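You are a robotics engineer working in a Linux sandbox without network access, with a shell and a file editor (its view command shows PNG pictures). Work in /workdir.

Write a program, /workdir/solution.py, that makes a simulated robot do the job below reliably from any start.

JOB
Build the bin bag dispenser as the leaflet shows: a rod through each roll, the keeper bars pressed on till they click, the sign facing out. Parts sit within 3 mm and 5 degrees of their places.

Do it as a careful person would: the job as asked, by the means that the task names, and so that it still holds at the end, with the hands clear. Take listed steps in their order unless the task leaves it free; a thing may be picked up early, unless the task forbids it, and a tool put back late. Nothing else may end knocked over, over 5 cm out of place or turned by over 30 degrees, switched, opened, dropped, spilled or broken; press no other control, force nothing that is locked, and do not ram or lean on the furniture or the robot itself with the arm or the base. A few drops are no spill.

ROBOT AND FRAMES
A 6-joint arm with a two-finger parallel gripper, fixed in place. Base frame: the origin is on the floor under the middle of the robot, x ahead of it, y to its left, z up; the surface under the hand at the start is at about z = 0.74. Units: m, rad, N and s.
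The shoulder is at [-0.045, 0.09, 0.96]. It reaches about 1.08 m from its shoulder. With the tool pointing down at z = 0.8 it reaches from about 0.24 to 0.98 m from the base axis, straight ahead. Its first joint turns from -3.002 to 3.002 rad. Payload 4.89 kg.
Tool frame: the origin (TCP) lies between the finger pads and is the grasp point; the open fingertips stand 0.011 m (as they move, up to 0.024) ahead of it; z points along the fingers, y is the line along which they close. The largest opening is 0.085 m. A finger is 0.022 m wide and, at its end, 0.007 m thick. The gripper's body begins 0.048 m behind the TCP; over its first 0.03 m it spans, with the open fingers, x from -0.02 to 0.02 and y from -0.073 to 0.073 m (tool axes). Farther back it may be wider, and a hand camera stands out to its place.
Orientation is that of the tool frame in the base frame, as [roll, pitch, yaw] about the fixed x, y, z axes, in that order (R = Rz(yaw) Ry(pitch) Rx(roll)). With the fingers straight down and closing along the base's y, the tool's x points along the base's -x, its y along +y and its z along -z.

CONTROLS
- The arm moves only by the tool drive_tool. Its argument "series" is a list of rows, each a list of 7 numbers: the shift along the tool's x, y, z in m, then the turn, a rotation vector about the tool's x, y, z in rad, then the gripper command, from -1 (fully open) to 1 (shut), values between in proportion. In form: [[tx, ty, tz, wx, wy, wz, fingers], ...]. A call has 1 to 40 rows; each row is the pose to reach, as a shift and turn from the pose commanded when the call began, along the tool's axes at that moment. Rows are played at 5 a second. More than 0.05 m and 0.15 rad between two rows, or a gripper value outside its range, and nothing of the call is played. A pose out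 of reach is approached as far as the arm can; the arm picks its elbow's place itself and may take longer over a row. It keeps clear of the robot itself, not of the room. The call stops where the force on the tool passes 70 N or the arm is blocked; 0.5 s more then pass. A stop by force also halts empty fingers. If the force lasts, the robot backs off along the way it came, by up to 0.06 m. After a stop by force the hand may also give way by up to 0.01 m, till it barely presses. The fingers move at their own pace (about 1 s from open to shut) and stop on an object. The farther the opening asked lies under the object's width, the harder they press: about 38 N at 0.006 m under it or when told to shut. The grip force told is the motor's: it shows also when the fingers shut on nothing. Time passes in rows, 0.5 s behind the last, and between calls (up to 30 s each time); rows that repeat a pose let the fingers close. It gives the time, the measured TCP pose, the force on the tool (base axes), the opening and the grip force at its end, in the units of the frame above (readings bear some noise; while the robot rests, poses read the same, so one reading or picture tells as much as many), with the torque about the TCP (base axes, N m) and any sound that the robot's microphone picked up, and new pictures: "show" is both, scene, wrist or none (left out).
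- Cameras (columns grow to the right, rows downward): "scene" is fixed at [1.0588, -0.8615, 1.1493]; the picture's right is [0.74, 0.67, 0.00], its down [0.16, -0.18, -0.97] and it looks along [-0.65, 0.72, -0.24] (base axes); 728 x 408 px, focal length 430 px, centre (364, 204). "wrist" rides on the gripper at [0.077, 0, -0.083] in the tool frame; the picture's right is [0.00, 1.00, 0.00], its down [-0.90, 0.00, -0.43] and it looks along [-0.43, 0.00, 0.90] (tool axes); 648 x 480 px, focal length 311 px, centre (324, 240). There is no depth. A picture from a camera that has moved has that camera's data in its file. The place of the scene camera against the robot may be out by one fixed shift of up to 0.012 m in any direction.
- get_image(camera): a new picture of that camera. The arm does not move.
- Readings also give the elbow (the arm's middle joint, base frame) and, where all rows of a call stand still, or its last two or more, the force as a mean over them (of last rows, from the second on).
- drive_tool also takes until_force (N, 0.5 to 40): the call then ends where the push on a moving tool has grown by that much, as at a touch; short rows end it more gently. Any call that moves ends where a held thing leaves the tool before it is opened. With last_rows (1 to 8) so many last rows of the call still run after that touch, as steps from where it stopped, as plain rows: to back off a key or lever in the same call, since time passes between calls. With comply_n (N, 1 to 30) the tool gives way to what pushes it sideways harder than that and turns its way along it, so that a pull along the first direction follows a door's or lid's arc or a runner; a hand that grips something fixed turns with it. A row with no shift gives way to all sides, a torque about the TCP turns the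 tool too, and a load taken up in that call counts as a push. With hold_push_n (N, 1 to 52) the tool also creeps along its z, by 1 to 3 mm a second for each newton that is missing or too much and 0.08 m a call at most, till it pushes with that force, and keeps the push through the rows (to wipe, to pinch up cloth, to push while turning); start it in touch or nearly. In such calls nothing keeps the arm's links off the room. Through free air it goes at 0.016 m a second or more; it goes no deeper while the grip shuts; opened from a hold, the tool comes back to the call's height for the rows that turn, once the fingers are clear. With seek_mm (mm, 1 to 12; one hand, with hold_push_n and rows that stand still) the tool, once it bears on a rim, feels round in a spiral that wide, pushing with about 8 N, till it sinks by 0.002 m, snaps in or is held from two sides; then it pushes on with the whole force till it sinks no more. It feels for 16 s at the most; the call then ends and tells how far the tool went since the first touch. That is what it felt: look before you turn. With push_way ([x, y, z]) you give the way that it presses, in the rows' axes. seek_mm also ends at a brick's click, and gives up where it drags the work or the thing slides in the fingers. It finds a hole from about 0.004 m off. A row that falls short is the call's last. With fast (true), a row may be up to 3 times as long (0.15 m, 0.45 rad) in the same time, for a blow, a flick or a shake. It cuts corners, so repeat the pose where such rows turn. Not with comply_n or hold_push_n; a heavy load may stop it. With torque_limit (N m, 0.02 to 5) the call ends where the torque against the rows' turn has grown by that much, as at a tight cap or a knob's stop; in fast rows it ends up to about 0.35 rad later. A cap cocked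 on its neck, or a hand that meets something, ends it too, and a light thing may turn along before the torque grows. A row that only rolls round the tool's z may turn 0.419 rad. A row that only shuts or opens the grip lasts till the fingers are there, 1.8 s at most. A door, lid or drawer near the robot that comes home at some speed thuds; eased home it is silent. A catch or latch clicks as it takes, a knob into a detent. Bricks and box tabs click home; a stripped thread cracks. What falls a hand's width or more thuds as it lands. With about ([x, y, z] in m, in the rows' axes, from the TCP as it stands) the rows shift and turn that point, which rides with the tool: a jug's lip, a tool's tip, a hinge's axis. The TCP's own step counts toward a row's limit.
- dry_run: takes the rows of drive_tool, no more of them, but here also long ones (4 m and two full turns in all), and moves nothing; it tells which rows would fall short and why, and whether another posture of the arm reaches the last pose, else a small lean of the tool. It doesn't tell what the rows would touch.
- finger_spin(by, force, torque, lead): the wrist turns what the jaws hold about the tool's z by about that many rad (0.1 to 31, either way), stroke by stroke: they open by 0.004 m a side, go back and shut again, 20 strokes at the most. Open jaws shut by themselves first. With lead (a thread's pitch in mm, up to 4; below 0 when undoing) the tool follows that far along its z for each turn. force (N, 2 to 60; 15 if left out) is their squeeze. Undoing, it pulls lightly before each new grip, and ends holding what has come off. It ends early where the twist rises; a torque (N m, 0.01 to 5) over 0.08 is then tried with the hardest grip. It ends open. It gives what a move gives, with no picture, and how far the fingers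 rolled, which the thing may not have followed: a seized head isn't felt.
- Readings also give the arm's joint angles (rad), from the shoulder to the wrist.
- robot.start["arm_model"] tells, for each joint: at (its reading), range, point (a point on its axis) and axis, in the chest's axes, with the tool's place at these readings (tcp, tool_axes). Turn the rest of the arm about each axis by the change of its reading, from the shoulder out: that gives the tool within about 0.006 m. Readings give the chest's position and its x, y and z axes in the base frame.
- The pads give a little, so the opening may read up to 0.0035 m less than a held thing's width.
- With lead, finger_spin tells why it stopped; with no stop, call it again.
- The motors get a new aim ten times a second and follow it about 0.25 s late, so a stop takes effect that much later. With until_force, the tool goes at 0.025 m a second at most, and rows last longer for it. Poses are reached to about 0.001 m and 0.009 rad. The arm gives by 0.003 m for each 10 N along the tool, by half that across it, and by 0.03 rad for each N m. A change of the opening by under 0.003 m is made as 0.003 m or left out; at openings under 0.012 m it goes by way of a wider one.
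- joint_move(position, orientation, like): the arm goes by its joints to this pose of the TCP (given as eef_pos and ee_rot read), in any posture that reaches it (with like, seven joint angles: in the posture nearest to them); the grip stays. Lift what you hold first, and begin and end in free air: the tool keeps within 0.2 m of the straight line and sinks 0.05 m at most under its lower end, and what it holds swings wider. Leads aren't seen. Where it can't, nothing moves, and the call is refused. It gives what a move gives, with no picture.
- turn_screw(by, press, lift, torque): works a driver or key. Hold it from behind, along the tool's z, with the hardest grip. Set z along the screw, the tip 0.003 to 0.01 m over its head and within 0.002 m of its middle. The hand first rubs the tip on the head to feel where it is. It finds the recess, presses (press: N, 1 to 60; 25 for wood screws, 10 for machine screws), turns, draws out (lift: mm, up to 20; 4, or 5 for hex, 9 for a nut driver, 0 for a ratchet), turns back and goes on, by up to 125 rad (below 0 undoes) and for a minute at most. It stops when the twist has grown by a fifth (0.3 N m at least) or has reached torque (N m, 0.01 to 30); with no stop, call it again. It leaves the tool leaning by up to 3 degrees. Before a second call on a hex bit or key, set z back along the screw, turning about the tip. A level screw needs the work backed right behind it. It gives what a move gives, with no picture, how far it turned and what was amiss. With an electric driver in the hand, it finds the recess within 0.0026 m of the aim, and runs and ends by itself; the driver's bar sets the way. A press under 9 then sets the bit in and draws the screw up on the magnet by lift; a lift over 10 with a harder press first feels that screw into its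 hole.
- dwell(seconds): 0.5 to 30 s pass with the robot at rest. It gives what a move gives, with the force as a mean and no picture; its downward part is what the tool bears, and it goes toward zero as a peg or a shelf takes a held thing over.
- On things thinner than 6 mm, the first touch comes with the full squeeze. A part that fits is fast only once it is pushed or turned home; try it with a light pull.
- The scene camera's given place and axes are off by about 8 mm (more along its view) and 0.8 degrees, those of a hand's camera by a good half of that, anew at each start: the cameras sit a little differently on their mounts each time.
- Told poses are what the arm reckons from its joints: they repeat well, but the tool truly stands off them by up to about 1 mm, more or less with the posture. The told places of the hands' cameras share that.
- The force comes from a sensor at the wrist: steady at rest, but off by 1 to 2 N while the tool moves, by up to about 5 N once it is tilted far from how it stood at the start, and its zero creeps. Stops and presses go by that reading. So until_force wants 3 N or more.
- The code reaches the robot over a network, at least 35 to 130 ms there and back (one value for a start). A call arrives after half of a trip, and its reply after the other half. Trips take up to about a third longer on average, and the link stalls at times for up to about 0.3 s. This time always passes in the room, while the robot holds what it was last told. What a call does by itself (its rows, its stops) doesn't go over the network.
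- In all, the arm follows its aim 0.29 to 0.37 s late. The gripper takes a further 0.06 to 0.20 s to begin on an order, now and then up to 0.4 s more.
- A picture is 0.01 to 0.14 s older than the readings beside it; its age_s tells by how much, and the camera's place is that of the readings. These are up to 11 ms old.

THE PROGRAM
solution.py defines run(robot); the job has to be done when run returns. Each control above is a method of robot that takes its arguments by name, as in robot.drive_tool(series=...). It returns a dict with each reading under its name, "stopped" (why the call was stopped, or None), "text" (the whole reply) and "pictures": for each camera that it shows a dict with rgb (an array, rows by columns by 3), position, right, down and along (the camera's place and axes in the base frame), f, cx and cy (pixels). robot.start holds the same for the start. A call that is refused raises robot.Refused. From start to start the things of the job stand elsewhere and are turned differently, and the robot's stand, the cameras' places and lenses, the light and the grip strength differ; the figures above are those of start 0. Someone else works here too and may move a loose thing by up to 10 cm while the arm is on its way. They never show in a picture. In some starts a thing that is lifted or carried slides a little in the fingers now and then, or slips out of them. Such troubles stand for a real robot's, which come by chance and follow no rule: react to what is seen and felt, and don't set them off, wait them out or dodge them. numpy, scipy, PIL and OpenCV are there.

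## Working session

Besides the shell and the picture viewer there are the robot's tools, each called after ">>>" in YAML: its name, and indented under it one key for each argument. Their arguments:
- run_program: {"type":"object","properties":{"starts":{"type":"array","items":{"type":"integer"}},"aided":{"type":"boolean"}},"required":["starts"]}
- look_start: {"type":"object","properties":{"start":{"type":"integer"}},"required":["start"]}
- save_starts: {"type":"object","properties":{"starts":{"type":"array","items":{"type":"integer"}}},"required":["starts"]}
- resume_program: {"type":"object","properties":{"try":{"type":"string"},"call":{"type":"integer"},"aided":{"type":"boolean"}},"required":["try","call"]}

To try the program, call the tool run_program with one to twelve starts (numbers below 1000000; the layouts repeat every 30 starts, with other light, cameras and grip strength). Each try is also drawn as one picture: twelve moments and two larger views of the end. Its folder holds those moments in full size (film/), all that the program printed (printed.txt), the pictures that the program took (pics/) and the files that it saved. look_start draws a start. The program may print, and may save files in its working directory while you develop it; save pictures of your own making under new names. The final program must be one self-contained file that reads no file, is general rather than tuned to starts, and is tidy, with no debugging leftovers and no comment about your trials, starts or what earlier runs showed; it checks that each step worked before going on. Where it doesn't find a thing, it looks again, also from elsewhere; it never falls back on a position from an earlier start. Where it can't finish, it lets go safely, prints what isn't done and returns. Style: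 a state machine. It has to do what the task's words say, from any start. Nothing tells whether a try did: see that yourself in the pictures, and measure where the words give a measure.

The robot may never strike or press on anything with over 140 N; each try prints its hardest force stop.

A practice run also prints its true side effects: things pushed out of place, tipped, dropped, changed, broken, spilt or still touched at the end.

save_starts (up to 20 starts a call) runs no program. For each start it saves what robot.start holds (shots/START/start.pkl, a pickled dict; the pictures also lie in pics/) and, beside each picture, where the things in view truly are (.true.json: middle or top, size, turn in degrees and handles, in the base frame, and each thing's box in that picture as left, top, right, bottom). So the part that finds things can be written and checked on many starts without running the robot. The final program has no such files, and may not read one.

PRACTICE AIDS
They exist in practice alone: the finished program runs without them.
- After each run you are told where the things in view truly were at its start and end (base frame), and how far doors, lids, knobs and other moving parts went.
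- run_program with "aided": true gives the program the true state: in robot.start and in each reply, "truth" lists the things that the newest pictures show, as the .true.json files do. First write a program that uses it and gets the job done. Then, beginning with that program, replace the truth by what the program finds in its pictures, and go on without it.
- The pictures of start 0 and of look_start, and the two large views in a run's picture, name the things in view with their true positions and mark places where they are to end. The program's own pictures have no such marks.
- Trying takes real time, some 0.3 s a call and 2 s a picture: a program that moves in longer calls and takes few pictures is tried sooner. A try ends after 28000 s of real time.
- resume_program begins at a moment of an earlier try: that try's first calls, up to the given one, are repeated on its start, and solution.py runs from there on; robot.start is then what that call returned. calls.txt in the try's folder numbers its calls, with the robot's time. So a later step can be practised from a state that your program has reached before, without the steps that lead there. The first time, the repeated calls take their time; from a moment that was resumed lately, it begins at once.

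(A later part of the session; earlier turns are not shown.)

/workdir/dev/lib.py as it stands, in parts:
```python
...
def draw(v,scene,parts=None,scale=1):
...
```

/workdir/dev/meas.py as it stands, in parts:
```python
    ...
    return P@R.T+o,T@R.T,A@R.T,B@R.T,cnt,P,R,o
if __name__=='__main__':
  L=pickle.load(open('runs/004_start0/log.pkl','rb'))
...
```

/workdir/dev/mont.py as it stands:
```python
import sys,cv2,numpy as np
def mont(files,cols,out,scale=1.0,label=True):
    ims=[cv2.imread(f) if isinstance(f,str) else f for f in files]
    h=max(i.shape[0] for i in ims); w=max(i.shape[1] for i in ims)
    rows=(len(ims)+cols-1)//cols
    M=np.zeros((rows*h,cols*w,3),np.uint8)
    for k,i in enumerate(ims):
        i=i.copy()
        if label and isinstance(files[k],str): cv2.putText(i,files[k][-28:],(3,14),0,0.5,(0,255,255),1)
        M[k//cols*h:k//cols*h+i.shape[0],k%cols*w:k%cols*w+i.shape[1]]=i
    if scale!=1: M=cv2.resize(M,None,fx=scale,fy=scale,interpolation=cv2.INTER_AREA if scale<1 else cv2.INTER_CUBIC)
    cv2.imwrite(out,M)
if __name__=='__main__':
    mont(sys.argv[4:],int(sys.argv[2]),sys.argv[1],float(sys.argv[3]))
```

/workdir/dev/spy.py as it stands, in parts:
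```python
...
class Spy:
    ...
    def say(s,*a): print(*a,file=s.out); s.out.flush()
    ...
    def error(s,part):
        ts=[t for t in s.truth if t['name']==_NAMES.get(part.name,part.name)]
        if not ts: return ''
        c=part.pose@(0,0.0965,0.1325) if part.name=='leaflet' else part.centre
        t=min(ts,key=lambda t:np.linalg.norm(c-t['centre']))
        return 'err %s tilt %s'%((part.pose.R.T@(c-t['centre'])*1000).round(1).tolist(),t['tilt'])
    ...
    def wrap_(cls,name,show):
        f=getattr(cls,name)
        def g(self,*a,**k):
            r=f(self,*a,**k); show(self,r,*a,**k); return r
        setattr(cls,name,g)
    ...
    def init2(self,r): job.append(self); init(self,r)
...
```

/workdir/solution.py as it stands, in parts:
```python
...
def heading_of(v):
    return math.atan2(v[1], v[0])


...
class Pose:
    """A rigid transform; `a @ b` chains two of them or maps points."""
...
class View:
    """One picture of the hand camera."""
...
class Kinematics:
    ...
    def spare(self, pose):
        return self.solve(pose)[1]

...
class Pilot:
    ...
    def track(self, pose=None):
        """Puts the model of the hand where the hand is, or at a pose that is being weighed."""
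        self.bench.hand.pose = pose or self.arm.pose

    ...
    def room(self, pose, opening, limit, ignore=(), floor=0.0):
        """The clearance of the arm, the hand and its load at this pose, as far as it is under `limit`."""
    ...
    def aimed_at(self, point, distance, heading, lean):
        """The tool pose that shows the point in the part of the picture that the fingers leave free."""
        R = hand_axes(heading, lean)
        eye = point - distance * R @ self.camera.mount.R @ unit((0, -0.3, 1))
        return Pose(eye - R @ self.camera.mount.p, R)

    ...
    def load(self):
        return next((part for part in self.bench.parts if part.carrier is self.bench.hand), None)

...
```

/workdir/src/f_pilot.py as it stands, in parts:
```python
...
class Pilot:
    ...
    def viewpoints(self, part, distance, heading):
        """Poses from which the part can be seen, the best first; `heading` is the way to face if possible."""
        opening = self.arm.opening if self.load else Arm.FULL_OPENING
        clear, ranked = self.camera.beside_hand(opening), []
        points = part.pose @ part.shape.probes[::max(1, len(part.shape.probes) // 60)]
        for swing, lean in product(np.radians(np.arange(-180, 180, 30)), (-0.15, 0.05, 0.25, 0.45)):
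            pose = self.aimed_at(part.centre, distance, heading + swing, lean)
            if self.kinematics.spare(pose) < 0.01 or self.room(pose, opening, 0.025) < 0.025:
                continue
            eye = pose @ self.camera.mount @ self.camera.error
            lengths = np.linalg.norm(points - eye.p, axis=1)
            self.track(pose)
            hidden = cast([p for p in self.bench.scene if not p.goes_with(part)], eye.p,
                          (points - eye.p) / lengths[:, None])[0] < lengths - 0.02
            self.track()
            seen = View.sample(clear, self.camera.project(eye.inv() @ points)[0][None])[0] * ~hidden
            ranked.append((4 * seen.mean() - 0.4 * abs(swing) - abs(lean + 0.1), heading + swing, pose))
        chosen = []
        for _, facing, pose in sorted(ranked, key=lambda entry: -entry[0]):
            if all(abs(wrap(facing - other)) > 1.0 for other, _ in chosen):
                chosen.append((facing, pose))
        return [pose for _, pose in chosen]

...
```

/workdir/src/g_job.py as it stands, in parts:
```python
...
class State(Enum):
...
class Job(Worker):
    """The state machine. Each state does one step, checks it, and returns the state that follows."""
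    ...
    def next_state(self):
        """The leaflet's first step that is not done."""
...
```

```bash
cd /workdir; cat src/g_job.py dev/spy.py dev/build.sh
```

```text
# ---------------------------------------------------------------- handling parts

Grip = namedtuple("Grip", "pose opening")

BOTH_WAYS = (1, -1)
HOVER = 0.06


def turned_round(pose, way):
    return pose @ flat(0, 0, 0, 0 if way > 0 else math.pi)


def tilted(pose, tilt):
    return pose @ Pose(R=turn((0, tilt, 0)))


class Worker:
    """Finds, takes, carries and lets go of parts."""

    def __init__(self, robot):
        self.bench = Bench()
        self.pilot = Pilot(robot, self.bench)
        self.arm = self.pilot.arm

    def scan(self, azimuths):
        """Pictures of the table from two rings of places round the robot."""
        shots = []
        for ring, (radius, rise, lean) in enumerate(((0.54, 0.45, -0.15), (0.74, 0.42, 0.3))):
            for azimuth in np.radians(azimuths[::-1] if ring else azimuths):
                pose = Pose(level(azimuth) * radius + UP * (TABLE_Z + rise), hand_axes(azimuth, lean))
                self.pilot.travel(self.pilot.kinematics.drawn_in(pose), None if self.pilot.load else Arm.FULL_OPENING)
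                shots.append((self.arm.picture(), self.arm.opening))
        return shots

    def views(self, shots):
        return [View(picture, opening, self.pilot.camera) for picture, opening in shots]

    def seek(self, thing):
        """Looks for a thing on the table round its last place, then everywhere."""
        bench, views = self.bench, []
        for pose in self.pilot.viewpoints(thing, 0.48, heading_of(thing.centre))[:3]:
            views.append(self.pilot.look_from(pose))
            if bench.find(views, thing, thing.centre, 0.2):
                return
        if not bench.find(self.views(self.scan(FAN)), thing, FAN_MIDDLE, FAN_REACH):
            raise Setback(f"the {thing.name} is nowhere to be seen")

    def notice_moves(self, view):
        """Follows up things that the view shows to have been moved; tells whether there were any."""
        gone = self.bench.gone(view)
        for thing in gone:
            thing.lost = True
        for thing in gone:
            self.seek(thing)
        return bool(gone)

    def locate(self, part, heading=None, distance=0.34):
        """Looks at a part from above and takes its place from the picture, which it returns."""
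        bench, root = self.bench, self.bench.root(part)
        for attempt in range(4):
            if root.lost:
                self.seek(root)
            poses = self.pilot.viewpoints(part, distance, heading_of(part.centre) if heading is None else heading)
            if not poses:
                break
            view = self.pilot.look_from(poses[attempt // 2 % len(poses)])
            if self.notice_moves(view):
                continue
            if bench.confirm([view], root):
                if part is root or bench.confirm([view], part):
                    return view
            elif bench.find([view], root, root.centre, 0.12) and bench.confirm([view], part):
                return view
        raise Setback(f"the {part.name} is not where it was")

    def choose_grip(self, part, grips, onward):
        """The grip that is easiest both to take and, by `onward(part in hand)`, to go on with."""
        def trouble(grip):
            poses = [grip.pose, raised(grip.pose, 0.015), raised(grip.pose, 0.03)]
            own = self.pilot.trouble(poses, grip.opening, self.bench.group(part))
            return own + onward(grip.pose.inv() @ part.pose) if own < math.inf else own

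        _, grip = cheapest(grips, trouble)
        if grip is None:
            raise Setback(f"there is no room to take the {part.name}")
        return grip

    def above(self, pose, height):
        return self.pilot.kinematics.drawn_in(raised(pose, height))

    def take(self, part, grip, lift=HOVER):
        """Comes down on a part that has been located, shuts the fingers on it and lifts it."""
        bench, arm = self.bench, self.arm
        on_part = part.pose.inv() @ grip.pose
        self.pilot.travel(self.above(grip.pose, HOVER), grip.opening)
        before = part.centre
        if not bench.confirm([self.pilot.look()], part) or np.linalg.norm(part.centre - before) > 0.008:
            raise Setback(f"the {part.name} is not under the hand")
        goal = grip.pose.moved((part.pose @ on_part).p - grip.pose.p) if part in bench.rolls + bench.rods \
            else part.pose @ on_part
        arm.settle(raised(goal, 0.03))
        if not arm.feel(goal, 7):
            raise Setback(f"the fingers met something on the way down to the {part.name}")
        arm.grip(0.0)
        if not self.holds(part):
            raise Setback(f"the fingers did not shut on the {part.name}")
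        self.pilot.track()
        part.put_on(bench.hand)
        part.local = part.local.moved((0, -(part.local @ self.grip_point(part))[1], 0))
        if lift:
            arm.move(raised(goal, 0.03), 0.012, rest=0)
            arm.move(self.above(goal, lift))
            self.measure_load(self.pilot.look())

    @staticmethod
    def grip_point(part):
        """The point of a held part's middle line that lies nearest to the fingers."""
        middle = part.shape.middle
        return vec(middle[0], part.local.inv().p[1], middle[2])

    def holds(self, part):
        return -0.0036 < self.arm.opening - part.width < 0.003

    def measure_load(self, view):
        """Takes from the view how the held part sits in the fingers."""
        bench, part = self.bench, self.pilot.load
        if not self.holds(part):
            raise Setback(f"the {part.name} has slipped out")
        start = part.local
        for x, pitch in product((0, -0.008, 0.008), (0, -0.1, 0.1)):
            part.local = Pose((x, 0, 0), turn((0, pitch, 0))) @ start
            if bench.confirm([view], part):
                return
        part.local = start
        raise Setback(f"the {part.name} sits askew in the fingers")

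    def choose_place(self, in_hand, places, opening, ignore):
        """Of (cost, pose) pairs for a held part, the one that is easiest for the hand, with its trouble."""
        def trouble(place):
            tool = place @ in_hand.inv()
            return self.pilot.trouble([tool, raised(tool, 0.015), raised(tool, 0.035)], opening, ignore)

        return cheapest(places, trouble)

    def bring(self, holder, places, opening, heights):
        """Brings the held part over its place on the holder, looking at both from each of the heights.

        `places` gives the (cost, pose) pairs to choose from. Returns the tool pose that puts the part there.
        """
        bench, part = self.bench, self.pilot.load
        root = bench.root(holder)
        for _ in range(3):
            _, place = self.choose_place(part.local, places(), opening, bench.group(part))
            if place is None:
                raise Setback(f"there is no room to put the {part.name} down")
            on_holder = holder.pose.inv() @ place
            for height in heights:
                self.pilot.travel(self.above(holder.pose @ on_holder @ part.local.inv(), height))
                view, before = self.pilot.look(), holder.centre
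                self.measure_load(view)
                if not bench.confirm_as_one([view], root) or np.linalg.norm(holder.centre - before) > 0.01:
                    self.locate(root)
                    break
            else:
                return holder.pose @ on_holder @ part.local.inv()
        raise Setback(f"the {holder.name} cannot be made out under the {part.name}")

    def let_go(self, carrier, opening, pose=None):
        """Opens the fingers and draws them clear; the part is then on the carrier."""
        self.pilot.track()
        self.pilot.load.put_on(carrier, pose)
        self.arm.grip(opening)
        self.withdraw()

    def withdraw(self):
        here = self.arm.pose
        self.arm.move(raised(here, 0.03), 0.012, rest=0)
        self.arm.move(self.above(here, HOVER), rest=0)
        self.pilot.track()


# ---------------------------------------------------------------- the job

FAN, WIDE_FAN = (5, 30, 55, 80), (-70, -45, -20, 5, 30, 55, 80, 105, 130)
FAN_MIDDLE, FAN_REACH = (0.42, 0.45), 0.62


class State(Enum):
    SURVEY = "find the parts"
    PLATE = "stand a side plate in its channel"
    LAY = "lay a roll in the rack"
    THREAD = "thread a rod into the roll"
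    CENTRE = "push the rod through the roll"
    HANG = "hang the roll in its notches"
    KEEPER = "press a keeper bar on"
    SIGN = "stand the sign in its slot"
    INSPECT = "check the dispenser"
    RECOVER = "let go and look again"
    END = "end"


class Job(Worker):
    """The state machine. Each state does one step, checks it, and returns the state that follows."""

    ATTEMPTS = 5

    def __init__(self, robot):
        super().__init__(robot)
        self.done = set()
        self.surveyed = False

    def run(self):
        handlers = {State.SURVEY: self.survey, State.PLATE: self.fit_plate, State.LAY: self.lay_roll,
                    State.THREAD: self.thread_rod, State.CENTRE: self.centre_rod, State.HANG: self.hang_roll,
                    State.KEEPER: self.press_keeper, State.SIGN: self.fit_sign, State.INSPECT: self.inspect,
                    State.RECOVER: self.recover}
        visits, state = Counter(), State.SURVEY
        while state is not State.END:
            step = state, len(self.done)
            visits[step] += 1
            if visits[step] > self.ATTEMPTS * (3 if state is State.RECOVER else 1):
                break
            try:
                state = handlers[state]()
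            except (Setback, self.arm.robot.Refused) as setback:
                print(f"Setback while trying to {state.value}: {setback}")
                state = State.RECOVER
        self.finish()

    def next_state(self):
        """The leaflet's first step that is not done."""
        bench = self.bench
        if not self.surveyed:
            return State.SURVEY
        if self.first_open(bench.plates):
            return State.PLATE
        if roll := self.first_open(bench.rolls):
            rod = self.rod_in(roll)
            if rod is None:
                return State.THREAD if roll.carrier is bench.rack else State.LAY
            return State.HANG if abs(rod.local.p[1]) < 0.004 else State.CENTRE
        if self.first_open(bench.keepers):
            return State.KEEPER
        return State.INSPECT if bench.sign in self.done else State.SIGN

    def first_open(self, parts):
        return next((part for part in parts if part not in self.done), None)

    def rod_in(self, roll):
        return next((rod for rod in self.bench.rods if rod.carrier is roll), None)

    # ------------------------------------------------------------ survey

    def survey(self):
        bench, pilot = self.bench, self.pilot
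        for azimuths, middle, reach in ((FAN, FAN_MIDDLE, FAN_REACH), (WIDE_FAN, (0.15, 0.0), 1.0)):
            shots = self.scan(azimuths)
            pilot.camera.learn_grey([picture for picture, _ in shots])
            views = self.views(shots)
            if bench.find(views, bench.base, middle, reach, slack=3.0):
                shots += self.calibrate(views)
                views = self.views(shots)
                for thing in bench.parts:
                    if thing.lost:
                        bench.find(views, thing, middle, reach)
                bench.calibrate(views, NARROW)
            if not any(thing.lost for thing in bench.parts if thing is not bench.leaflet):
                self.surveyed = True
                return self.next_state()
        raise Setback("not seen: " + ", ".join(thing.name for thing in bench.parts if thing.lost))

    def calibrate(self, views):
        """Finds how the camera sits on its mount from pictures of the base from several sides."""
        bench, pilot, shots = self.bench, self.pilot, []
        centre = bench.base.centre
        for swing, distance, lean in ((1.5, 0.40, 0.0), (0.0, 0.38, 0.25), (-1.5, 0.40, -0.25), (-2.5, 0.42, -0.1)):
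            pose = pilot.aimed_at(centre, distance, heading_of(centre) + swing, lean)
            pose = pose.at_height(max(pose.p[2], TABLE_Z + 0.3))
            pilot.travel(pilot.kinematics.drawn_in(pose))
            shots.append((self.arm.picture(), self.arm.opening))
        close = self.views(shots)
        bench.calibrate(views, WIDE)
        bench.calibrate(views + close, (14, 11) + WIDE)
        if not all(bench.borne_out([view], bench.base) for view in close):
            pilot.camera.error = Pose()
            raise Setback("the pictures of the base do not agree")
        pilot.camera.mask_margin = 3
        return shots

    # ------------------------------------------------------------ side plates, keeper bars and the sign

    def edge_grips(self, part, aside, depth):
        """Grips from above on a flat part, `aside` from its middle so that the camera is over its end."""
        top = part.pose @ Pose((0, 0, part.shape.hi[2]))
        return [(3 * abs(lean), Grip(straddle(top, -way * aside, depth - 0.008 * abs(lean), part.width, way, lean),
                                     part.width + 0.016))
                for way, lean in product(BOTH_WAYS, (0, 0.15, -0.15, 0.3, -0.3))]

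    def insert(self, part, holder, places, grips, entry, force):
        """Takes a flat part and pushes it down into or onto its holder, which it enters by `entry`."""
        arm, opening = self.arm, part.width + 0.01
        grip = self.choose_grip(part, grips, lambda in_hand: self.choose_place(in_hand, places(), opening, [part])[0])
        self.take(part, grip)
        heights = (entry + 0.1, entry + 0.012)
        for nudge in (0, 0, 0.0015, -0.0015):
            goal = self.bring(holder, places, opening, heights)
            goal = goal.moved(nudge * part.pose.R[:, 1])
            arm.settle(raised(goal, entry + 0.004))
            arm.feel(raised(goal, -0.004 - 0.0003 * force), force)
            if arm.pose.p[2] - goal.p[2] < min(0.005, entry / 2):
                self.let_go(holder, opening, goal @ part.local)
                return
            arm.move(raised(goal, entry + 0.012), 0.008)
            heights = heights[-1:]
        raise Setback(f"the {part.name} does not go home")

    def misfit(self, part, holder, places, views):
        """By how much the corners of a part are seen to be off the nearest of its places: sideways, lengthwise, up."""
        bench = self.bench
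        bench.confirm(views, bench.base)
        fit(views, bench.scene, [Freedom(part, LOOSE)], WIDE)
        if not bench.borne_out(views, part):
            raise Setback(f"the {part.name} is not seen in its place")
        ends = vec(0, 1, 0) * [[part.shape.lo[1]], [part.shape.hi[1]]]
        return min((np.abs(place.inv() @ part.pose @ ends - ends).max(0) for _, place in places), key=np.linalg.norm)

    def fit_plate(self):
        bench, plate = self.bench, self.first_open(self.bench.plates)
        taken = [np.sign(p.local.p[0]) for p in bench.plates if p in self.done]

        def places():
            return [(0, turned_round(bench.base.pose @ flat(side * CHANNEL_X, 0, FLOOR), way))
                    for side, way in product(BOTH_WAYS, BOTH_WAYS) if side not in taken]

        self.locate(plate)
        self.insert(plate, bench.base, places, self.edge_grips(plate, 0.036, 0.022), CHANNEL_TOP - FLOOR, 14)
        off = self.misfit(plate, bench.base, places(), [self.locate(bench.base, self.pilot.heading)])
        if off.max() > 0.0025:
            raise Setback("the side plate is not down in its channel")
        self.seat(plate, places())
        return self.next_state()

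    def seat(self, part, places):
        """Notes a part as done, in the nearest of its places."""
        part.pose = min((place for _, place in places), key=lambda place: sum(distances(place, part.pose)))
        self.done.add(part)

    def press_keeper(self):
        bench, keeper = self.bench, self.first_open(self.bench.keepers)
        plate = next(p for p in bench.plates if not any(k.carrier is p for k in bench.keepers if k in self.done))

        def places():
            top = plate.pose @ (0, 0, PLATE_H - KEEPER_SKIRT)
            return [(0, turned_round(Pose(top, upright(plate.pose).R), way)) for way in BOTH_WAYS]

        self.locate(plate, bench.base.pose.yaw + math.pi / 2)
        self.locate(keeper)
        heard = len(self.arm.sounds)
        self.insert(keeper, plate, places, self.edge_grips(keeper, 0.036, 0.0115), KEEPER_SKIRT, 30)
        if not any("snap" in sound or "click" in sound for sound in self.arm.sounds[heard:]):
            raise Setback("the keeper bar did not click")
        self.seat(keeper, places())
        return self.next_state()

    def fit_sign(self):
        bench, sign = self.bench, self.bench.sign

        def places():
            return [(0, bench.base.pose @ flat(0, SIGN_SLOT_Y, FLOOR, math.pi / 2))]

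        self.locate(sign, sign.pose.yaw)
        self.insert(sign, bench.base, places, self.edge_grips(sign, 0.0, 0.010), SIGN_SLOT_TOP - FLOOR, 12)
        self.seat(sign, places())
        return self.next_state()

    # ------------------------------------------------------------ rolls and rods

    def roll_grips(self, roll, opening, depth):
        """Slanting grips near the top of a standing roll, or grips from above on a lying one."""
        if abs(roll.pose.R[2, 1]) < 0.7:
            return [(3 * abs(lean), Grip(straddle(upright(roll.pose), 0, depth, roll.width, way, lean), opening))
                    for way, lean in product(BOTH_WAYS, (0, 0.2, -0.2, 0.4, -0.4))]
        frame = Pose(roll.centre, STANDING.R)
        return [(3 * abs(lean - 0.72) + 0.3 * (way < 0) + 40 * (0.032 - below),
                 Grip(straddle(frame, below - ROLL_HALF, 0.014, roll.width, way, way * lean, tilt), opening))
                for way, lean, below, tilt in product(BOTH_WAYS, (0.6, 0.72, 0.85, 1.0), (0.032, 0.022),
                                                      np.radians(np.arange(0, 360, 10)))]

    @staticmethod
    def towards_hand(in_hand):
        """A round part's pose in the hand, turned about its own axis so that its z axis is on the hand's side."""
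        return upright(in_hand, -UP)

    def lay_roll(self):
        bench, arm, roll = self.bench, self.arm, self.first_open(self.bench.rolls)

        def places():
            return [(2 * abs(tilt) + 30 * abs(shift),
                     turned_round(tilted(bench.rack.pose @ Pose((-RACK_PITCH / 2, shift, CRADLE_Z)), tilt), way))
                    for way, tilt, shift in product(BOTH_WAYS, (0, 0.25, -0.25, 0.5, -0.5), (0, 0.02, -0.02))]

        @lru_cache(None)
        def onward(key):
            in_hand = Pose(key[:3], np.reshape(key[3:], (3, 3)))
            return self.choose_place(in_hand, places(), 0.062, [roll])[0]

        def key_of(in_hand):
            pose = self.towards_hand(in_hand)
            return tuple(np.r_[pose.p, pose.R.ravel()].round(3) + 0.0)

        self.locate(roll, distance=0.4)
        self.take(roll, self.choose_grip(roll, self.roll_grips(roll, 0.07, 0.012), lambda p: onward(key_of(p))))
        roll.local = self.towards_hand(roll.local)
        goal = self.bring(bench.rack, places, 0.062, (0.14,))
        self.pilot.travel(self.above(goal, 0.035))
        arm.feel(raised(goal, -0.006), 4.5)
        self.pilot.track()
        lying = bench.rack.pose.inv() @ roll.pose
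        self.let_go(bench.rack, 0.062, bench.rack.pose @ flat(-RACK_PITCH / 2, lying.p[1], CRADLE_Z))
        self.locate(roll)
        return self.next_state()

    def choose_stroke(self, roll, in_hand, ignore):
        """The side and tilt from which the held rod goes best into the roll.

        Returns the trouble and a frame in the roll's mouth whose y axis points into the bore.
        """
        def trouble(mouth):
            poses = [mouth @ Pose((0, depth - ROD_HALF, 0)) @ in_hand.inv() for depth in (-0.012, 0.06, 0.11, 0.135)]
            return self.pilot.trouble(poses + [raised(poses[0], 0.03), raised(poses[-1], 0.03)], 0.02, ignore)

        return cheapest([(1.5 * abs(tilt), tilted(turned_round(upright(roll.pose), way), tilt) @ Pose((0, -ROLL_HALF, 0)))
                         for way, tilt in product(BOTH_WAYS, np.radians(np.arange(-50, 51, 10)))], trouble)

    def thread_rod(self):
        bench, arm, roll = self.bench, self.arm, self.first_open(self.bench.rolls)
        rods = [rod for rod in bench.rods if rod.carrier not in bench.rolls]
        self.locate(bench.root(rods[0]))
        leans = [(self.choose_stroke(roll, straddle(Pose(), -0.036, 0.008, 2 * ROD_R, 1, lean).inv(), [roll])[0]
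                  + 5 * (0.52 - lean), lean) for lean in (0.52, 0.44)]
        lean = min(leans)[1]

        def grips(rod):
            return [(2 * abs(tilt) + 250 * (0.01 - depth),
                     Grip(straddle(upright(rod.pose), -way * 0.036, depth, rod.width, way, lean, tilt), 0.022))
                    for way, depth, tilt in product(BOTH_WAYS, (0.01, 0.008, 0.006), (0, 0.12, -0.12, 0.35, -0.35, 0.6, -0.6))]

        def trouble(choice):
            rod, grip = choice
            return self.pilot.trouble([grip.pose, raised(grip.pose, 0.03), raised(grip.pose, HOVER)], grip.opening, [rod])

        _, choice = cheapest([(cost, (rod, grip)) for rod in rods for cost, grip in grips(rod)], trouble)
        if choice is None:
            raise Setback("there is no room to take a rod")
        rod = choice[0]
        self.take(*choice)
        rod.local = self.towards_hand(turned_round(rod.local, -rod.local.R[0, 1]))

        self.locate(roll)
        _, mouth = self.choose_stroke(roll, rod.local, [roll, rod])
        if mouth is None:
            raise Setback("there is no room to thread the rod")
        on_roll = roll.pose.inv() @ mouth

        def inside(depth):
            return roll.pose @ on_roll @ Pose((0, depth - ROD_HALF, 0)) @ rod.local.inv()

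        self.pilot.travel(inside(-0.02))
        for depth in (-0.012, -0.008):
            arm.settle(inside(depth))
            view = self.pilot.look()
            self.measure_load(view)
            fit([view], bench.scene, [bench.freedom(rod), Freedom(roll, (0.002, 0, 0.002, 0, 0, 0), upright(roll.pose))])
        arm.settle(inside(-0.005))
        arm.feel(inside(0.03), 6)
        before = roll.centre
        fit([self.pilot.look()], bench.scene, [Freedom(roll, (0, 0.02, 0, 0, 0, 0))], WIDE)
        if np.linalg.norm(roll.centre - before) > 0.012:
            raise Setback("the rod missed the bore")
        roll.pose = Pose(before, roll.pose.R)
        arm.feel(inside(0.135), 8)
        self.pilot.track()
        depth = (roll.pose.inv() @ rod.centre)[1]
        self.let_go(roll, 0.022, upright(roll.pose) @ Pose((0, depth, -ROLL_SAG)))
        return self.next_state()

    def centre_rod(self):
        bench, arm, roll = self.bench, self.arm, self.first_open(self.bench.rolls)
        rod = self.rod_in(roll)
        self.locate(rod)
        offset = rod.local.p[1]
        tail = upright(turned_round(Pose(rod.centre, roll.pose.R), -offset))

        def onward(in_hand):
            end = Pose(rod.centre - offset * roll.pose.R[:, 1], rod.pose.R) @ in_hand.inv()
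            return self.pilot.trouble([end, raised(end, 0.03)], 0.022, [rod])

        grips = [(2 * abs(tilt) + 2 * abs(lean) + (way < 0),
                  Grip(straddle(tail, 0.014 - ROD_HALF, 0.008, rod.width, way, lean, tilt), 0.026))
                 for way, lean, tilt in product(BOTH_WAYS, (0, 0.25, -0.25), (0, 0.3, -0.3, 0.6, -0.6))]
        self.take(rod, self.choose_grip(rod, grips, onward), lift=0)
        offset = (roll.pose.inv() @ rod.centre)[1]
        arm.move(arm.pose.moved(UP * 0.0025), rest=0)
        arm.feel(arm.pose.moved(-offset * roll.pose.R[:, 1]), 8)
        self.pilot.track()
        self.let_go(roll, 0.022, upright(roll.pose) @ Pose((0, (roll.pose.inv() @ rod.centre)[1], -ROLL_SAG)))
        self.locate(rod)
        return self.next_state()

    def hang_roll(self):
        bench, arm, roll = self.bench, self.arm, self.first_open(self.bench.rolls)
        rod, notch = self.rod_in(roll), NOTCH_PITCH * (1 - bench.rolls.index(roll))

        def places():
            return [(0, turned_round(bench.base.pose @ flat(0, notch, ROD_Z, math.pi / 2), way)) for way in BOTH_WAYS]

        def onward(in_hand):
            return self.choose_place(self.towards_hand(in_hand), places(), 0.058, [roll, rod])[0]

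        roll.pose, rod.pose = upright(roll.pose), rod.pose
        self.take(roll, self.choose_grip(roll, self.roll_grips(roll, 0.062, 0.009), onward))
        clear = FLOOR + PLATE_H + ROD_R + ROLL_SAG - ROD_Z
        goal = self.bring(bench.base, places, 0.058, (clear + 0.1, clear + 0.04))
        rod_centred = goal.moved(-rod.local.p[1] * (goal @ roll.local).R[:, 1])
        arm.settle(raised(rod_centred, clear + 0.005))
        if not arm.feel(raised(rod_centred, -0.0005), 5):
            raise Setback("the rod does not go into its notches")
        arm.settle(raised(goal, -0.0005))
        arm.feel(raised(goal, -ROLL_SAG), 4)
        place = goal @ roll.local
        self.let_go(bench.base, 0.058, place.moved(-UP * ROLL_SAG))
        rod.pose = place
        self.locate(rod, self.pilot.heading)
        if max(abs((place.inv() @ part.centre)[1]) for part in (roll, rod)) < 0.002:
            self.done.add(roll)
        return self.next_state()

    # ------------------------------------------------------------ checking, recovering and ending

    def inspect(self):
        self.locate(self.bench.base)
        return State.END

    def recover(self):
        return State.END

    def finish(self):
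        print("done:", [part.name for part in self.done])


def run(robot):
    Job(robot).run()


# ================================================================ development spy (not part of the program)
import pickle, sys, time, traceback
_NAMES={'base':'dispenser base','leaflet':'dispenser leaflet','sign':'colour sign','blue roll':'blue bag roll','green roll':'green bag roll','black roll':'black bag roll'}
class Spy:
    def __init__(s,robot):
        s.r=robot; s.start=robot.start; s.Refused=robot.Refused; s.n=0; s.rec=[]; s.out=open('log.txt','w'); s.truth=robot.start.get('truth') or []; s.t=0; s.pics=0; s.models=[]
        s.keep('start',{},robot.start)
    def keep(s,name,kw,l):
        m={k:v for k,v in l.items() if k not in('pictures','text')}
        if l.get('pictures'):
            m['pictures']={c:dict(p,rgb=cv2.imencode('.png',np.asarray(p['rgb']))[1]) for c,p in l['pictures'].items() if c=='wrist'}; s.truth=l.get('truth') or []; s.pics+=1
        s.rec.append((name,kw,m))
    def say(s,*a): print(*a,file=s.out); s.out.flush()
    def __getattr__(s,name):
        def call(**kw):
            l=getattr(s.r,name)(**kw); s.n+=1; s.keep(name,kw,l); s.t=l.get('t',s.t)
            if name=='drive_tool':
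                odd=[k[:12]+':'+str(v)[:70] for k,v in l.items() if k.startswith(('out of','heard'))]+(['STOP '+l['stopped'][:60]] if l['stopped'] else [])
                s.say(f"    .{s.n} t={l['t']} {len(kw['series'])}r {kw.get('until_force','')} {l['eef_pos']} F{l['ft_force']} o={l['opening']}",*odd)
            return l
        return call
    def error(s,part):
        ts=[t for t in s.truth if t['name']==_NAMES.get(part.name,part.name)]
        if not ts: return ''
        c=part.pose@(0,0.0965,0.1325) if part.name=='leaflet' else part.centre
        t=min(ts,key=lambda t:np.linalg.norm(c-t['centre']))
        return 'err %s tilt %s'%((part.pose.R.T@(c-t['centre'])*1000).round(1).tolist(),t['tilt'])
_run=run
def run(robot):
    spy=Spy(robot); job=[]
    def snap(tag):
        b=job[0].bench; cam=job[0].pilot.camera
        spy.models.append((spy.n,tag,[(p.pose.p,p.pose.R,p.known) for p in b.parts],(cam.error.p,cam.error.R,cam.grey,cam.mask_margin)))
    def wrap_(cls,name,show):
        f=getattr(cls,name)
        def g(self,*a,**k):
            r=f(self,*a,**k); show(self,r,*a,**k); return r
        setattr(cls,name,g)
    def ev(b,views,p): return '%d/%d/%d'%tuple(100*np.array(evidence(views,b.scene,p)))
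    def on_borne(b,r,views,p): spy.say(f'  seen#{spy.n}',p.name,bool(r),ev(b,views,p),spy.error(p)); snap('seen '+p.name)
    def on_one(b,r,views,p): spy.say(f'  one#{spy.n}',p.name,bool(r),ev(b,views,p),spy.error(p)); snap('one '+p.name)
    def on_find(b,r,views,p,*a,**k): spy.say(f'  find#{spy.n}',p.name,r,ev(b,views,p) if r else '',p.centre.round(3)); snap('find '+p.name)
    def on_cal(b,r,views,*a): c=views[0].camera.error; spy.say('  cal',(c.p*1000).round(1),(rotvec_of(c.R)*1000).round(1),b.table.pose.p[2].round(4)); snap('cal')
    wrap_(Bench,'borne_out',on_borne); wrap_(Bench,'confirm_as_one',on_one); wrap_(Bench,'find',on_find); wrap_(Bench,'calibrate',on_cal)
    wrap_(Bench,'gone',lambda b,r,v: r and spy.say('  gone',[p.name for p in r]))
    wrap_(Job,'next_state',lambda j,r: spy.say('==',r.name,spy.n,'t',spy.t,'cpu %.0f'%time.process_time()))
    wrap_(Job,'misfit',lambda j,r,*a: spy.say('  misfit',(r*1000).round(1)))
    init=Job.__init__
    def init2(self,r): job.append(self); init(self,r)
    Job.__init__=init2
    si=Setback.__init__
    def si2(self,*a): spy.say('!!',*a); snap('setback'); si(self,*a)
    Setback.__init__=si2
    try: _run(spy)
    except BaseException:
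        spy.say(traceback.format_exc()); print(traceback.format_exc()[-600:])
    finally:
        pickle.dump((spy.rec,spy.models),open('rec.pkl','wb'))
#!/bin/bash
cd /workdir; cat src/*.py > solution.py; [ "$1" = clean ] || cat dev/spy.py >> solution.py; python -m py_compile solution.py && python -m pyflakes solution.py 2>/dev/null; wc -l solution.py
```

>>> run_program:
  starts: [0]
  aided: true

```text
start 0: the program ran to its end; ended at 40 s after 24 calls; force stops 0; side effects: none; picture: runs/009_start0/film.png
truly, at the start (base frame, m): dispenser base middle [0.403, 0.422, 0.752], turned 129.0 degrees; side plate middle [0.505, 0.29, 0.779], turned -49.0 degrees; side plate middle [0.534, 0.256, 0.779], turned -49.0 degrees; rod middle [0.188, 0.595, 0.76], turned -29.0 degrees; black bag roll middle [0.171, 0.773, 0.822], turned -11.0 degrees; rod middle [0.222, 0.575, 0.76], turned -29.0 degrees; green bag roll middle [0.318, 0.759, 0.822], turned 0.0 degrees; rod middle [0.257, 0.556, 0.76], turned -29.0 degrees; blue bag roll middle [0.079, 0.623, 0.822], turned 114.0 degrees; colour sign middle [0.564, 0.222, 0.764], turned -139.0 degrees; keeper bar middle [0.603, 0.188, 0.748], turned -44.0 degrees; keeper bar middle [0.804, 0.287, 0.748], turned -56.0 degrees; rod rest middle [0.224, 0.575, 0.751], turned 61.0 degrees; dispenser leaflet middle [0.668, 0.59, 0.873], turned -46.0 degrees
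truly, at the end (base frame, m): dispenser base middle [0.403, 0.422, 0.752], turned 129.0 degrees; side plate middle [0.505, 0.29, 0.779], turned -49.0 degrees; side plate middle [0.534, 0.256, 0.779], turned -49.0 degrees; rod middle [0.188, 0.595, 0.76], turned -29.0 degrees; black bag roll middle [0.171, 0.773, 0.822], turned -11.0 degrees; rod middle [0.222, 0.575, 0.76], turned -29.0 degrees; green bag roll middle [0.318, 0.759, 0.822], turned 0.0 degrees; rod middle [0.257, 0.556, 0.76], turned -29.0 degrees; blue bag roll middle [0.079, 0.623, 0.822], turned 114.0 degrees; colour sign middle [0.564, 0.222, 0.764], turned -139.0 degrees; keeper bar middle [0.603, 0.188, 0.748], turned -44.0 degrees; keeper bar middle [0.804, 0.287, 0.748], turned -56.0 degrees; plate rack middle [0.534, 0.256, 0.75], turned -49.0 degrees; rod rest middle [0.224, 0.575, 0.751], turned 61.0 degrees; dispenser leaflet middle [0.668, 0.59, 0.873], turned -46.0 degrees
Setback while trying to stand a side plate in its channel: the side plate is not where it was
done: []
```

```bash
cd /workdir; cat runs/009_start0/log.txt; cat dev/lib.py
```

```text
    .1 t=4.3 17r  [0.5379, 0.0469, 1.1892] F[0.0, 0.4, 0.9] o=0.0851
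    .3 t=6.7 8r  [0.467, 0.2702, 1.1902] F[-0.3, 0.3, -0.4] o=0.0851
    .5 t=9.1 8r  [0.3098, 0.442, 1.1893] F[-0.3, 0.2, 0.5] o=0.0851
    .7 t=11.7 9r  [0.0935, 0.5314, 1.1904] F[-0.9, 1.1, 0.3] o=0.0851
    .9 t=14.0 8r  [0.1285, 0.7286, 1.1599] F[-0.2, 0.3, 0.0] o=0.0851
    .11 t=17.0 11r  [0.4245, 0.6066, 1.1611] F[-0.2, 0.1, 0.6] o=0.0851
    .13 t=20.0 11r  [0.6404, 0.3703, 1.1603] F[-0.3, 1.3, 0.0] o=0.0851
    .15 t=23.0 11r  [0.7365, 0.0644, 1.1608] F[-0.1, 0.5, 0.8] o=0.0851
  find#16 base True 59/63/96 [0.395 0.419 0.752]
    .17 t=29.8 19r  [0.3872, 0.4328, 1.0653] F[-1.3, 0.3, 1.2] o=0.0851
    .19 t=33.2 13r  [0.3582, 0.3785, 1.0399] F[0.2, 0.3, 0.2] o=0.0851
    .21 t=36.7 14r  [0.4661, 0.3608, 1.0501] F[-0.6, 1.0, -0.4] o=0.0851
    .23 t=39.5 10r  [0.3894, 0.3747, 1.0811] F[-0.5, 1.3, 0.4] o=0.0851
  cal [-4.9  0.4 -3.1] [-9.3  1.4 -3.2] 0.7402
  cal [-5.6  1.9 -3.3] [-7.2  1.2 -2.4] 0.7405
  seen#24 base True 64/91/96 err [-0.9, -0.6, 0.5] tilt 0
  seen#24 base True 88/80/97 err [-0.9, -0.6, 0.5] tilt 0
  seen#24 base True 85/90/97 err [-0.9, -0.6, 0.5] tilt 0
  seen#24 base True 80/94/97 err [-0.9, -0.6, 0.5] tilt 0
  find#24 plate rack True 96/86/83 [0.536 0.256 0.75 ]
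  find#24 rod rest True 66/43/50 [0.225 0.575 0.751]
  find#24 leaflet True 63/93/73 [0.655 0.579 0.873]
  find#24 blue roll True 92/87/79 [0.081 0.624 0.822]
  find#24 green roll True 88/94/90 [0.32  0.76  0.822]
  find#24 black roll True 92/95/84 [0.173 0.773 0.822]
  find#24 keeper bar True 99/100/82 [0.806 0.286 0.749]
  find#24 keeper bar True 97/100/81 [0.604 0.187 0.749]
  cal [-5.3  1.8 -3. ] [-7.1  0.6 -2.9] 0.7406
== PLATE 24 t 39.5 cpu 34
!! the side plate is not where it was
import sys,pickle,time,os
sys.path.insert(0,'dev')
for f in sorted(os.listdir('src')):
    if f.endswith('.py'): exec(compile(open(f'src/{f}').read(),f'src/{f}','exec'))
from lay2 import load
from mont import mont
STARTS=(1,2,5,8,9,13,15,17,19,23,27,28)
def pose_of(l): return Pose(l['eef_pos'],Rotation.from_euler('xyz',l['ee_rot']).as_matrix())
def view_of(l,cam): return View(l['pictures']['wrist'],l['opening'],cam)
def camera_of(log):
    cam=Camera(log[0]['pictures']['wrist'],pose_of(log[0])); cam.learn_grey([l['pictures']['wrist'] for l in log]); return cam
def u8(v): return np.clip(v.rgb[:,:,::-1]*150,0,255).astype(np.uint8)
def truth_of(s,log):
    T=[]
    for l in log+[{'truth':load(s)}]:
        for t in l['truth']:
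            if not any(u['name']==t['name'] and np.linalg.norm(vec(*u['centre'])-t['centre'])<0.01 for u in T): T.append(t)
    return T
NAMES={'base':'dispenser base','leaflet':'dispenser leaflet','sign':'colour sign','blue roll':'blue bag roll','green roll':'green bag roll','black roll':'black bag roll'}
def err(part,T):
    ts=[t for t in T if t['name']==NAMES.get(part.name,part.name)]
    if not ts: return None
    c=part.pose@(0,0.0965,0.1325) if part.name=='leaflet' else part.centre
    return min((c-t['centre'] for t in ts),key=np.linalg.norm)*1000
def draw(v,scene,parts=None,scale=1):
    im=u8(v); im[v.clear==0]=im[v.clear==0]//2+np.uint8([40,0,0]); im=cv2.resize(im,None,fx=scale,fy=scale,interpolation=cv2.INTER_CUBIC)
    for p in parts or scene:
        pts,across,shift,trust=v.edges(p,scene,3)
        if not len(pts): continue
        for q,sh,t in zip(v.project(pts)[0],shift,trust):
            cv2.circle(im,tuple(int(round((c+0.5)*scale-0.5)) for c in q),1,(0,255,0) if t>0.2 and abs(sh)<1.3 else (0,0,255),-1)
    return im
```

```bash
cd /workdir; python - <<'E'
import re
s=open('dev/spy.py').read()
s=s.replace("""        spy.models.append((spy.n,tag,[(p.pose.p,p.pose.R,p.known) for p in b.parts],(cam.error.p,cam.error.R,cam.grey,cam.mask_margin)))""",
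"""        spy.models.append((spy.n,tag,dump_state(job[0])))""")
s=s.replace("_run=run\n","""def dump_state(j):
    b=j.bench; cam=j.pilot.camera; al=[b.table,b.hand]+b.parts
    return dict(parts=[(p.local.p.tolist(),p.local.R.tolist(),al.index(p.carrier) if p.carrier else None,p.lost) for p in al],
        cam=(cam.error.p.tolist(),cam.error.R.tolist(),None if cam.grey is None else cam.grey.tolist(),cam.mask_margin),done=[al.index(p) for p in j.done],surveyed=j.surveyed,asked=j.arm.asked)
def load_state(j,s):
    b=j.bench; cam=j.pilot.camera; al=[b.table,b.hand]+b.parts
    for p,(q,R,c,lost) in zip(al,s['parts']): p.local=Pose(q,R); p.carrier=None if c is None else al[c]; p.lost=lost
    cam.error=Pose(*s['cam'][:2]); cam.grey=np.float32(s['cam'][2]); cam.mask_margin=s['cam'][3]; j.done={al[i] for i in s['done']}; j.surveyed=s['surveyed']; j.arm.asked=s['asked']
RESUME=None
_run=run
""")
s=s.replace("wrap_(Job,'next_state',lambda j,r: spy.say('==',r.name,spy.n,'t',spy.t,'cpu %.0f'%time.process_time()))",
"wrap_(Job,'next_state',lambda j,r: (spy.say('==',r.name,spy.n,'t',spy.t,'cpu %.0f'%time.process_time()),snap('== '+r.name)))")
s=s.replace("    def init2(self,r): job.append(self); init(self,r)\n","""    def init2(self,r):
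        job.append(self); init(self,r)
        if RESUME: load_state(self,RESUME); self.pilot.track()
""")
open('dev/spy.py','w').write(s)
s=open('src/g_job.py').read()
s=s.replace("visits, state = Counter(), State.SURVEY","visits, state = Counter(), self.next_state()")
open('src/g_job.py','w').write(s)
E
cat > dev/rp.py <<'E'
"""offline: restore a Job at a snapshot of a run"""
import glob
exec(open('dev/lib.py').read())
_s=open('dev/spy.py').read(); exec(_s[:_s.index('RESUME=None')])
def rundir(r): return glob.glob(f'runs/{int(r):03d}_*')[0]
def dec(l):
    l=dict(l)
    if l.get('pictures'): l['pictures']={c:dict(p,rgb=cv2.imdecode(p['rgb'],1)) if np.ndim(p['rgb'])<3 else p for c,p in l['pictures'].items()}
    return l
class Stop(Exception): pass
class Fake:
    class Refused(Exception): pass
    def __init__(s,rec,n=0): s.rec=rec; s.start=dec(rec[0][2]); s.n=n; s.live=False
    def __getattr__(s,name):
        def call(**kw):
            if not s.live or s.n+1>=len(s.rec) or s.rec[s.n+1][0]!=name: raise Stop((s.n,name))
            s.n+=1; return dec(s.rec[s.n][2])
        return call
class Run:
    def __init__(s,r): s.dir=rundir(r); s.rec,s.models=pickle.load(open(s.dir+'/rec.pkl','rb'))
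    def snap(s,n,tag=''):
        c=[m for m in s.models if m[0]<=n and tag in m[1]]
        return c[-1]
    def job(s,n,tag=''):
        m=s.snap(n,tag); f=Fake(s.rec,n); j=Job(f); load_state(j,m[2])
        k=n
        while 'eef_pos' not in s.rec[k][2]: k-=1
        j.arm.reading=dec(s.rec[k][2]); j.pilot.track(); return j
    def view(s,n,j):
        k=n
        while 'opening' not in s.rec[k][2]: k-=1
        return View(dec(s.rec[n][2])['pictures']['wrist'],s.rec[k][2]['opening'],j.pilot.camera)
    def show(s,ns,scale=1,tag='',crop=None):
        ims=[]
        for n in ns:
            j=s.job(n,tag); im=draw(s.view(n,j),j.bench.scene,scale=scale)
            if crop: im=im[crop[1]*scale:crop[3]*scale,crop[0]*scale:crop[2]*scale].copy()
            cv2.putText(im,str(n),(5,18),0,0.6,(0,255,255),2); ims.append(im)
        return ims
def save(ims,cols=2,path='v/a.png'):
    while len(ims)%cols and len(ims)>cols: ims=ims+[ims[0]*0]
    cv2.imwrite(path,np.vstack([np.hstack(ims[i:i+cols]) for i in range(0,len(ims),cols)]))
if __name__=='__main__' and len(sys.argv)>2 and sys.argv[0].endswith('rp.py'):
    save(Run(sys.argv[1]).show([int(a) for a in sys.argv[2:]],scale=2 if len(sys.argv)==3 else 1))
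E
cat > dev/resume.py <<'E'
"""dev/resume.py RUN CALL : appends the state at that call to solution.py"""
exec(open('dev/rp.py').read())
m=Run(sys.argv[1]).snap(int(sys.argv[2]),'=='); print(m[:2])
open('solution.py','a').write('RESUME=%r\n'%m[2])
E
python - <<'E'
import pickle
exec(open('dev/rp.py').read())
rec,models=pickle.load(open('runs/009_start0/rec.pkl','rb'))
print([ (k, list(rec[k][2].keys())) for k in (1,2)])
j=Job(Fake(rec)); 
for p,(q,R,k) in zip(j.bench.parts,models[-1][2]): p.pose=Pose(q,R); p.lost=False
c=models[-1][3]; cam=j.pilot.camera; cam.error=Pose(c[0],c[1]); cam.grey=c[2]; cam.mask_margin=3
j.arm.reading=rec[23][2]; j.pilot.track()
pl=j.pilot; part=j.bench.plates[0]
for lean in (-0.15,0.05,0.25,0.45):
  pose=pl.aimed_at(part.centre,0.34,heading_of(part.centre),lean); print(pose.p,pl.kinematics.spare(pose),pl.room(pose,0.085,0.025))
E
```

```text
[(1, ['stopped', 't', 'eef_pos', 'ee_rot', 'ft_force', 'mean force', 'wrist_torque', 'opening', 'gripper_force', 'joint angles', 'elbow', "joints allow a turn about the tool's z of", 'chest position', 'chest axes', 'truth']), (2, ['stopped', 'taken', 'truth', 'pictures'])]
[0.56016721 0.32015918 1.02564053] 0.20345399596410008 0.024999999999999994
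[0.51668926 0.29526374 1.03299763] 0.13483452957318026 0.024999999999999994
[0.47280957 0.27013826 1.03025454] 0.05534582668635388 0.024999999999999994
[0.43027747 0.24578442 1.01752061] 0.0047030340547854765 0.024999999999999994
```

```bash
cd /workdir; sed -i 's/self.room(pose, opening, 0.025) < 0.025/self.room(pose, opening, 0.03) < 0.025/' src/f_pilot.py; dev/build.sh
```

```text
1669 solution.py
```

>>> run_program:
  starts: [0]
  aided: true

```text
start 0: the program ran to its end; ended at 141 s after 74 calls; force stops 0; side effects: none; picture: runs/010_start0/film.png
truly, at the start (base frame, m): dispenser base middle [0.403, 0.422, 0.752], turned 129.0 degrees; side plate middle [0.505, 0.29, 0.779], turned -49.0 degrees; side plate middle [0.534, 0.256, 0.779], turned -49.0 degrees; rod middle [0.188, 0.595, 0.76], turned -29.0 degrees; black bag roll middle [0.171, 0.773, 0.822], turned -11.0 degrees; rod middle [0.222, 0.575, 0.76], turned -29.0 degrees; green bag roll middle [0.318, 0.759, 0.822], turned 0.0 degrees; rod middle [0.257, 0.556, 0.76], turned -29.0 degrees; blue bag roll middle [0.079, 0.623, 0.822], turned 114.0 degrees; colour sign middle [0.564, 0.222, 0.764], turned -139.0 degrees; keeper bar middle [0.603, 0.188, 0.748], turned -44.0 degrees; keeper bar middle [0.804, 0.287, 0.748], turned -56.0 degrees; rod rest middle [0.224, 0.575, 0.751], turned 61.0 degrees; dispenser leaflet middle [0.668, 0.59, 0.873], turned -46.0 degrees
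truly, at the end (base frame, m): dispenser base middle [0.403, 0.422, 0.752], turned 129.0 degrees; side plate middle [0.335, 0.489, 0.781], turned -51.0 degrees; side plate middle [0.454, 0.341, 0.781], turned -51.0 degrees; rod middle [0.188, 0.595, 0.76], turned -29.0 degrees; black bag roll middle [0.171, 0.773, 0.822], turned -11.0 degrees; rod middle [0.222, 0.575, 0.76], turned -29.0 degrees; green bag roll middle [0.318, 0.759, 0.822], turned 0.0 degrees; rod middle [0.257, 0.556, 0.76], turned -29.0 degrees; blue bag roll middle [0.079, 0.623, 0.822], turned 114.0 degrees; colour sign middle [0.564, 0.222, 0.764], turned -139.0 degrees; keeper bar middle [0.603, 0.188, 0.748], turned -44.0 degrees; keeper bar middle [0.804, 0.287, 0.748], turned -56.0 degrees; dispenser leaflet middle [0.668, 0.59, 0.873], turned -46.0 degrees; plate rack middle [0.534, 0.256, 0.75], turned -49.0 degrees; rod rest middle [0.224, 0.575, 0.751], turned 61.0 degrees
Setback while trying to stand a side plate in its channel: the side plate is not seen in its place
done: ['side plate']
```

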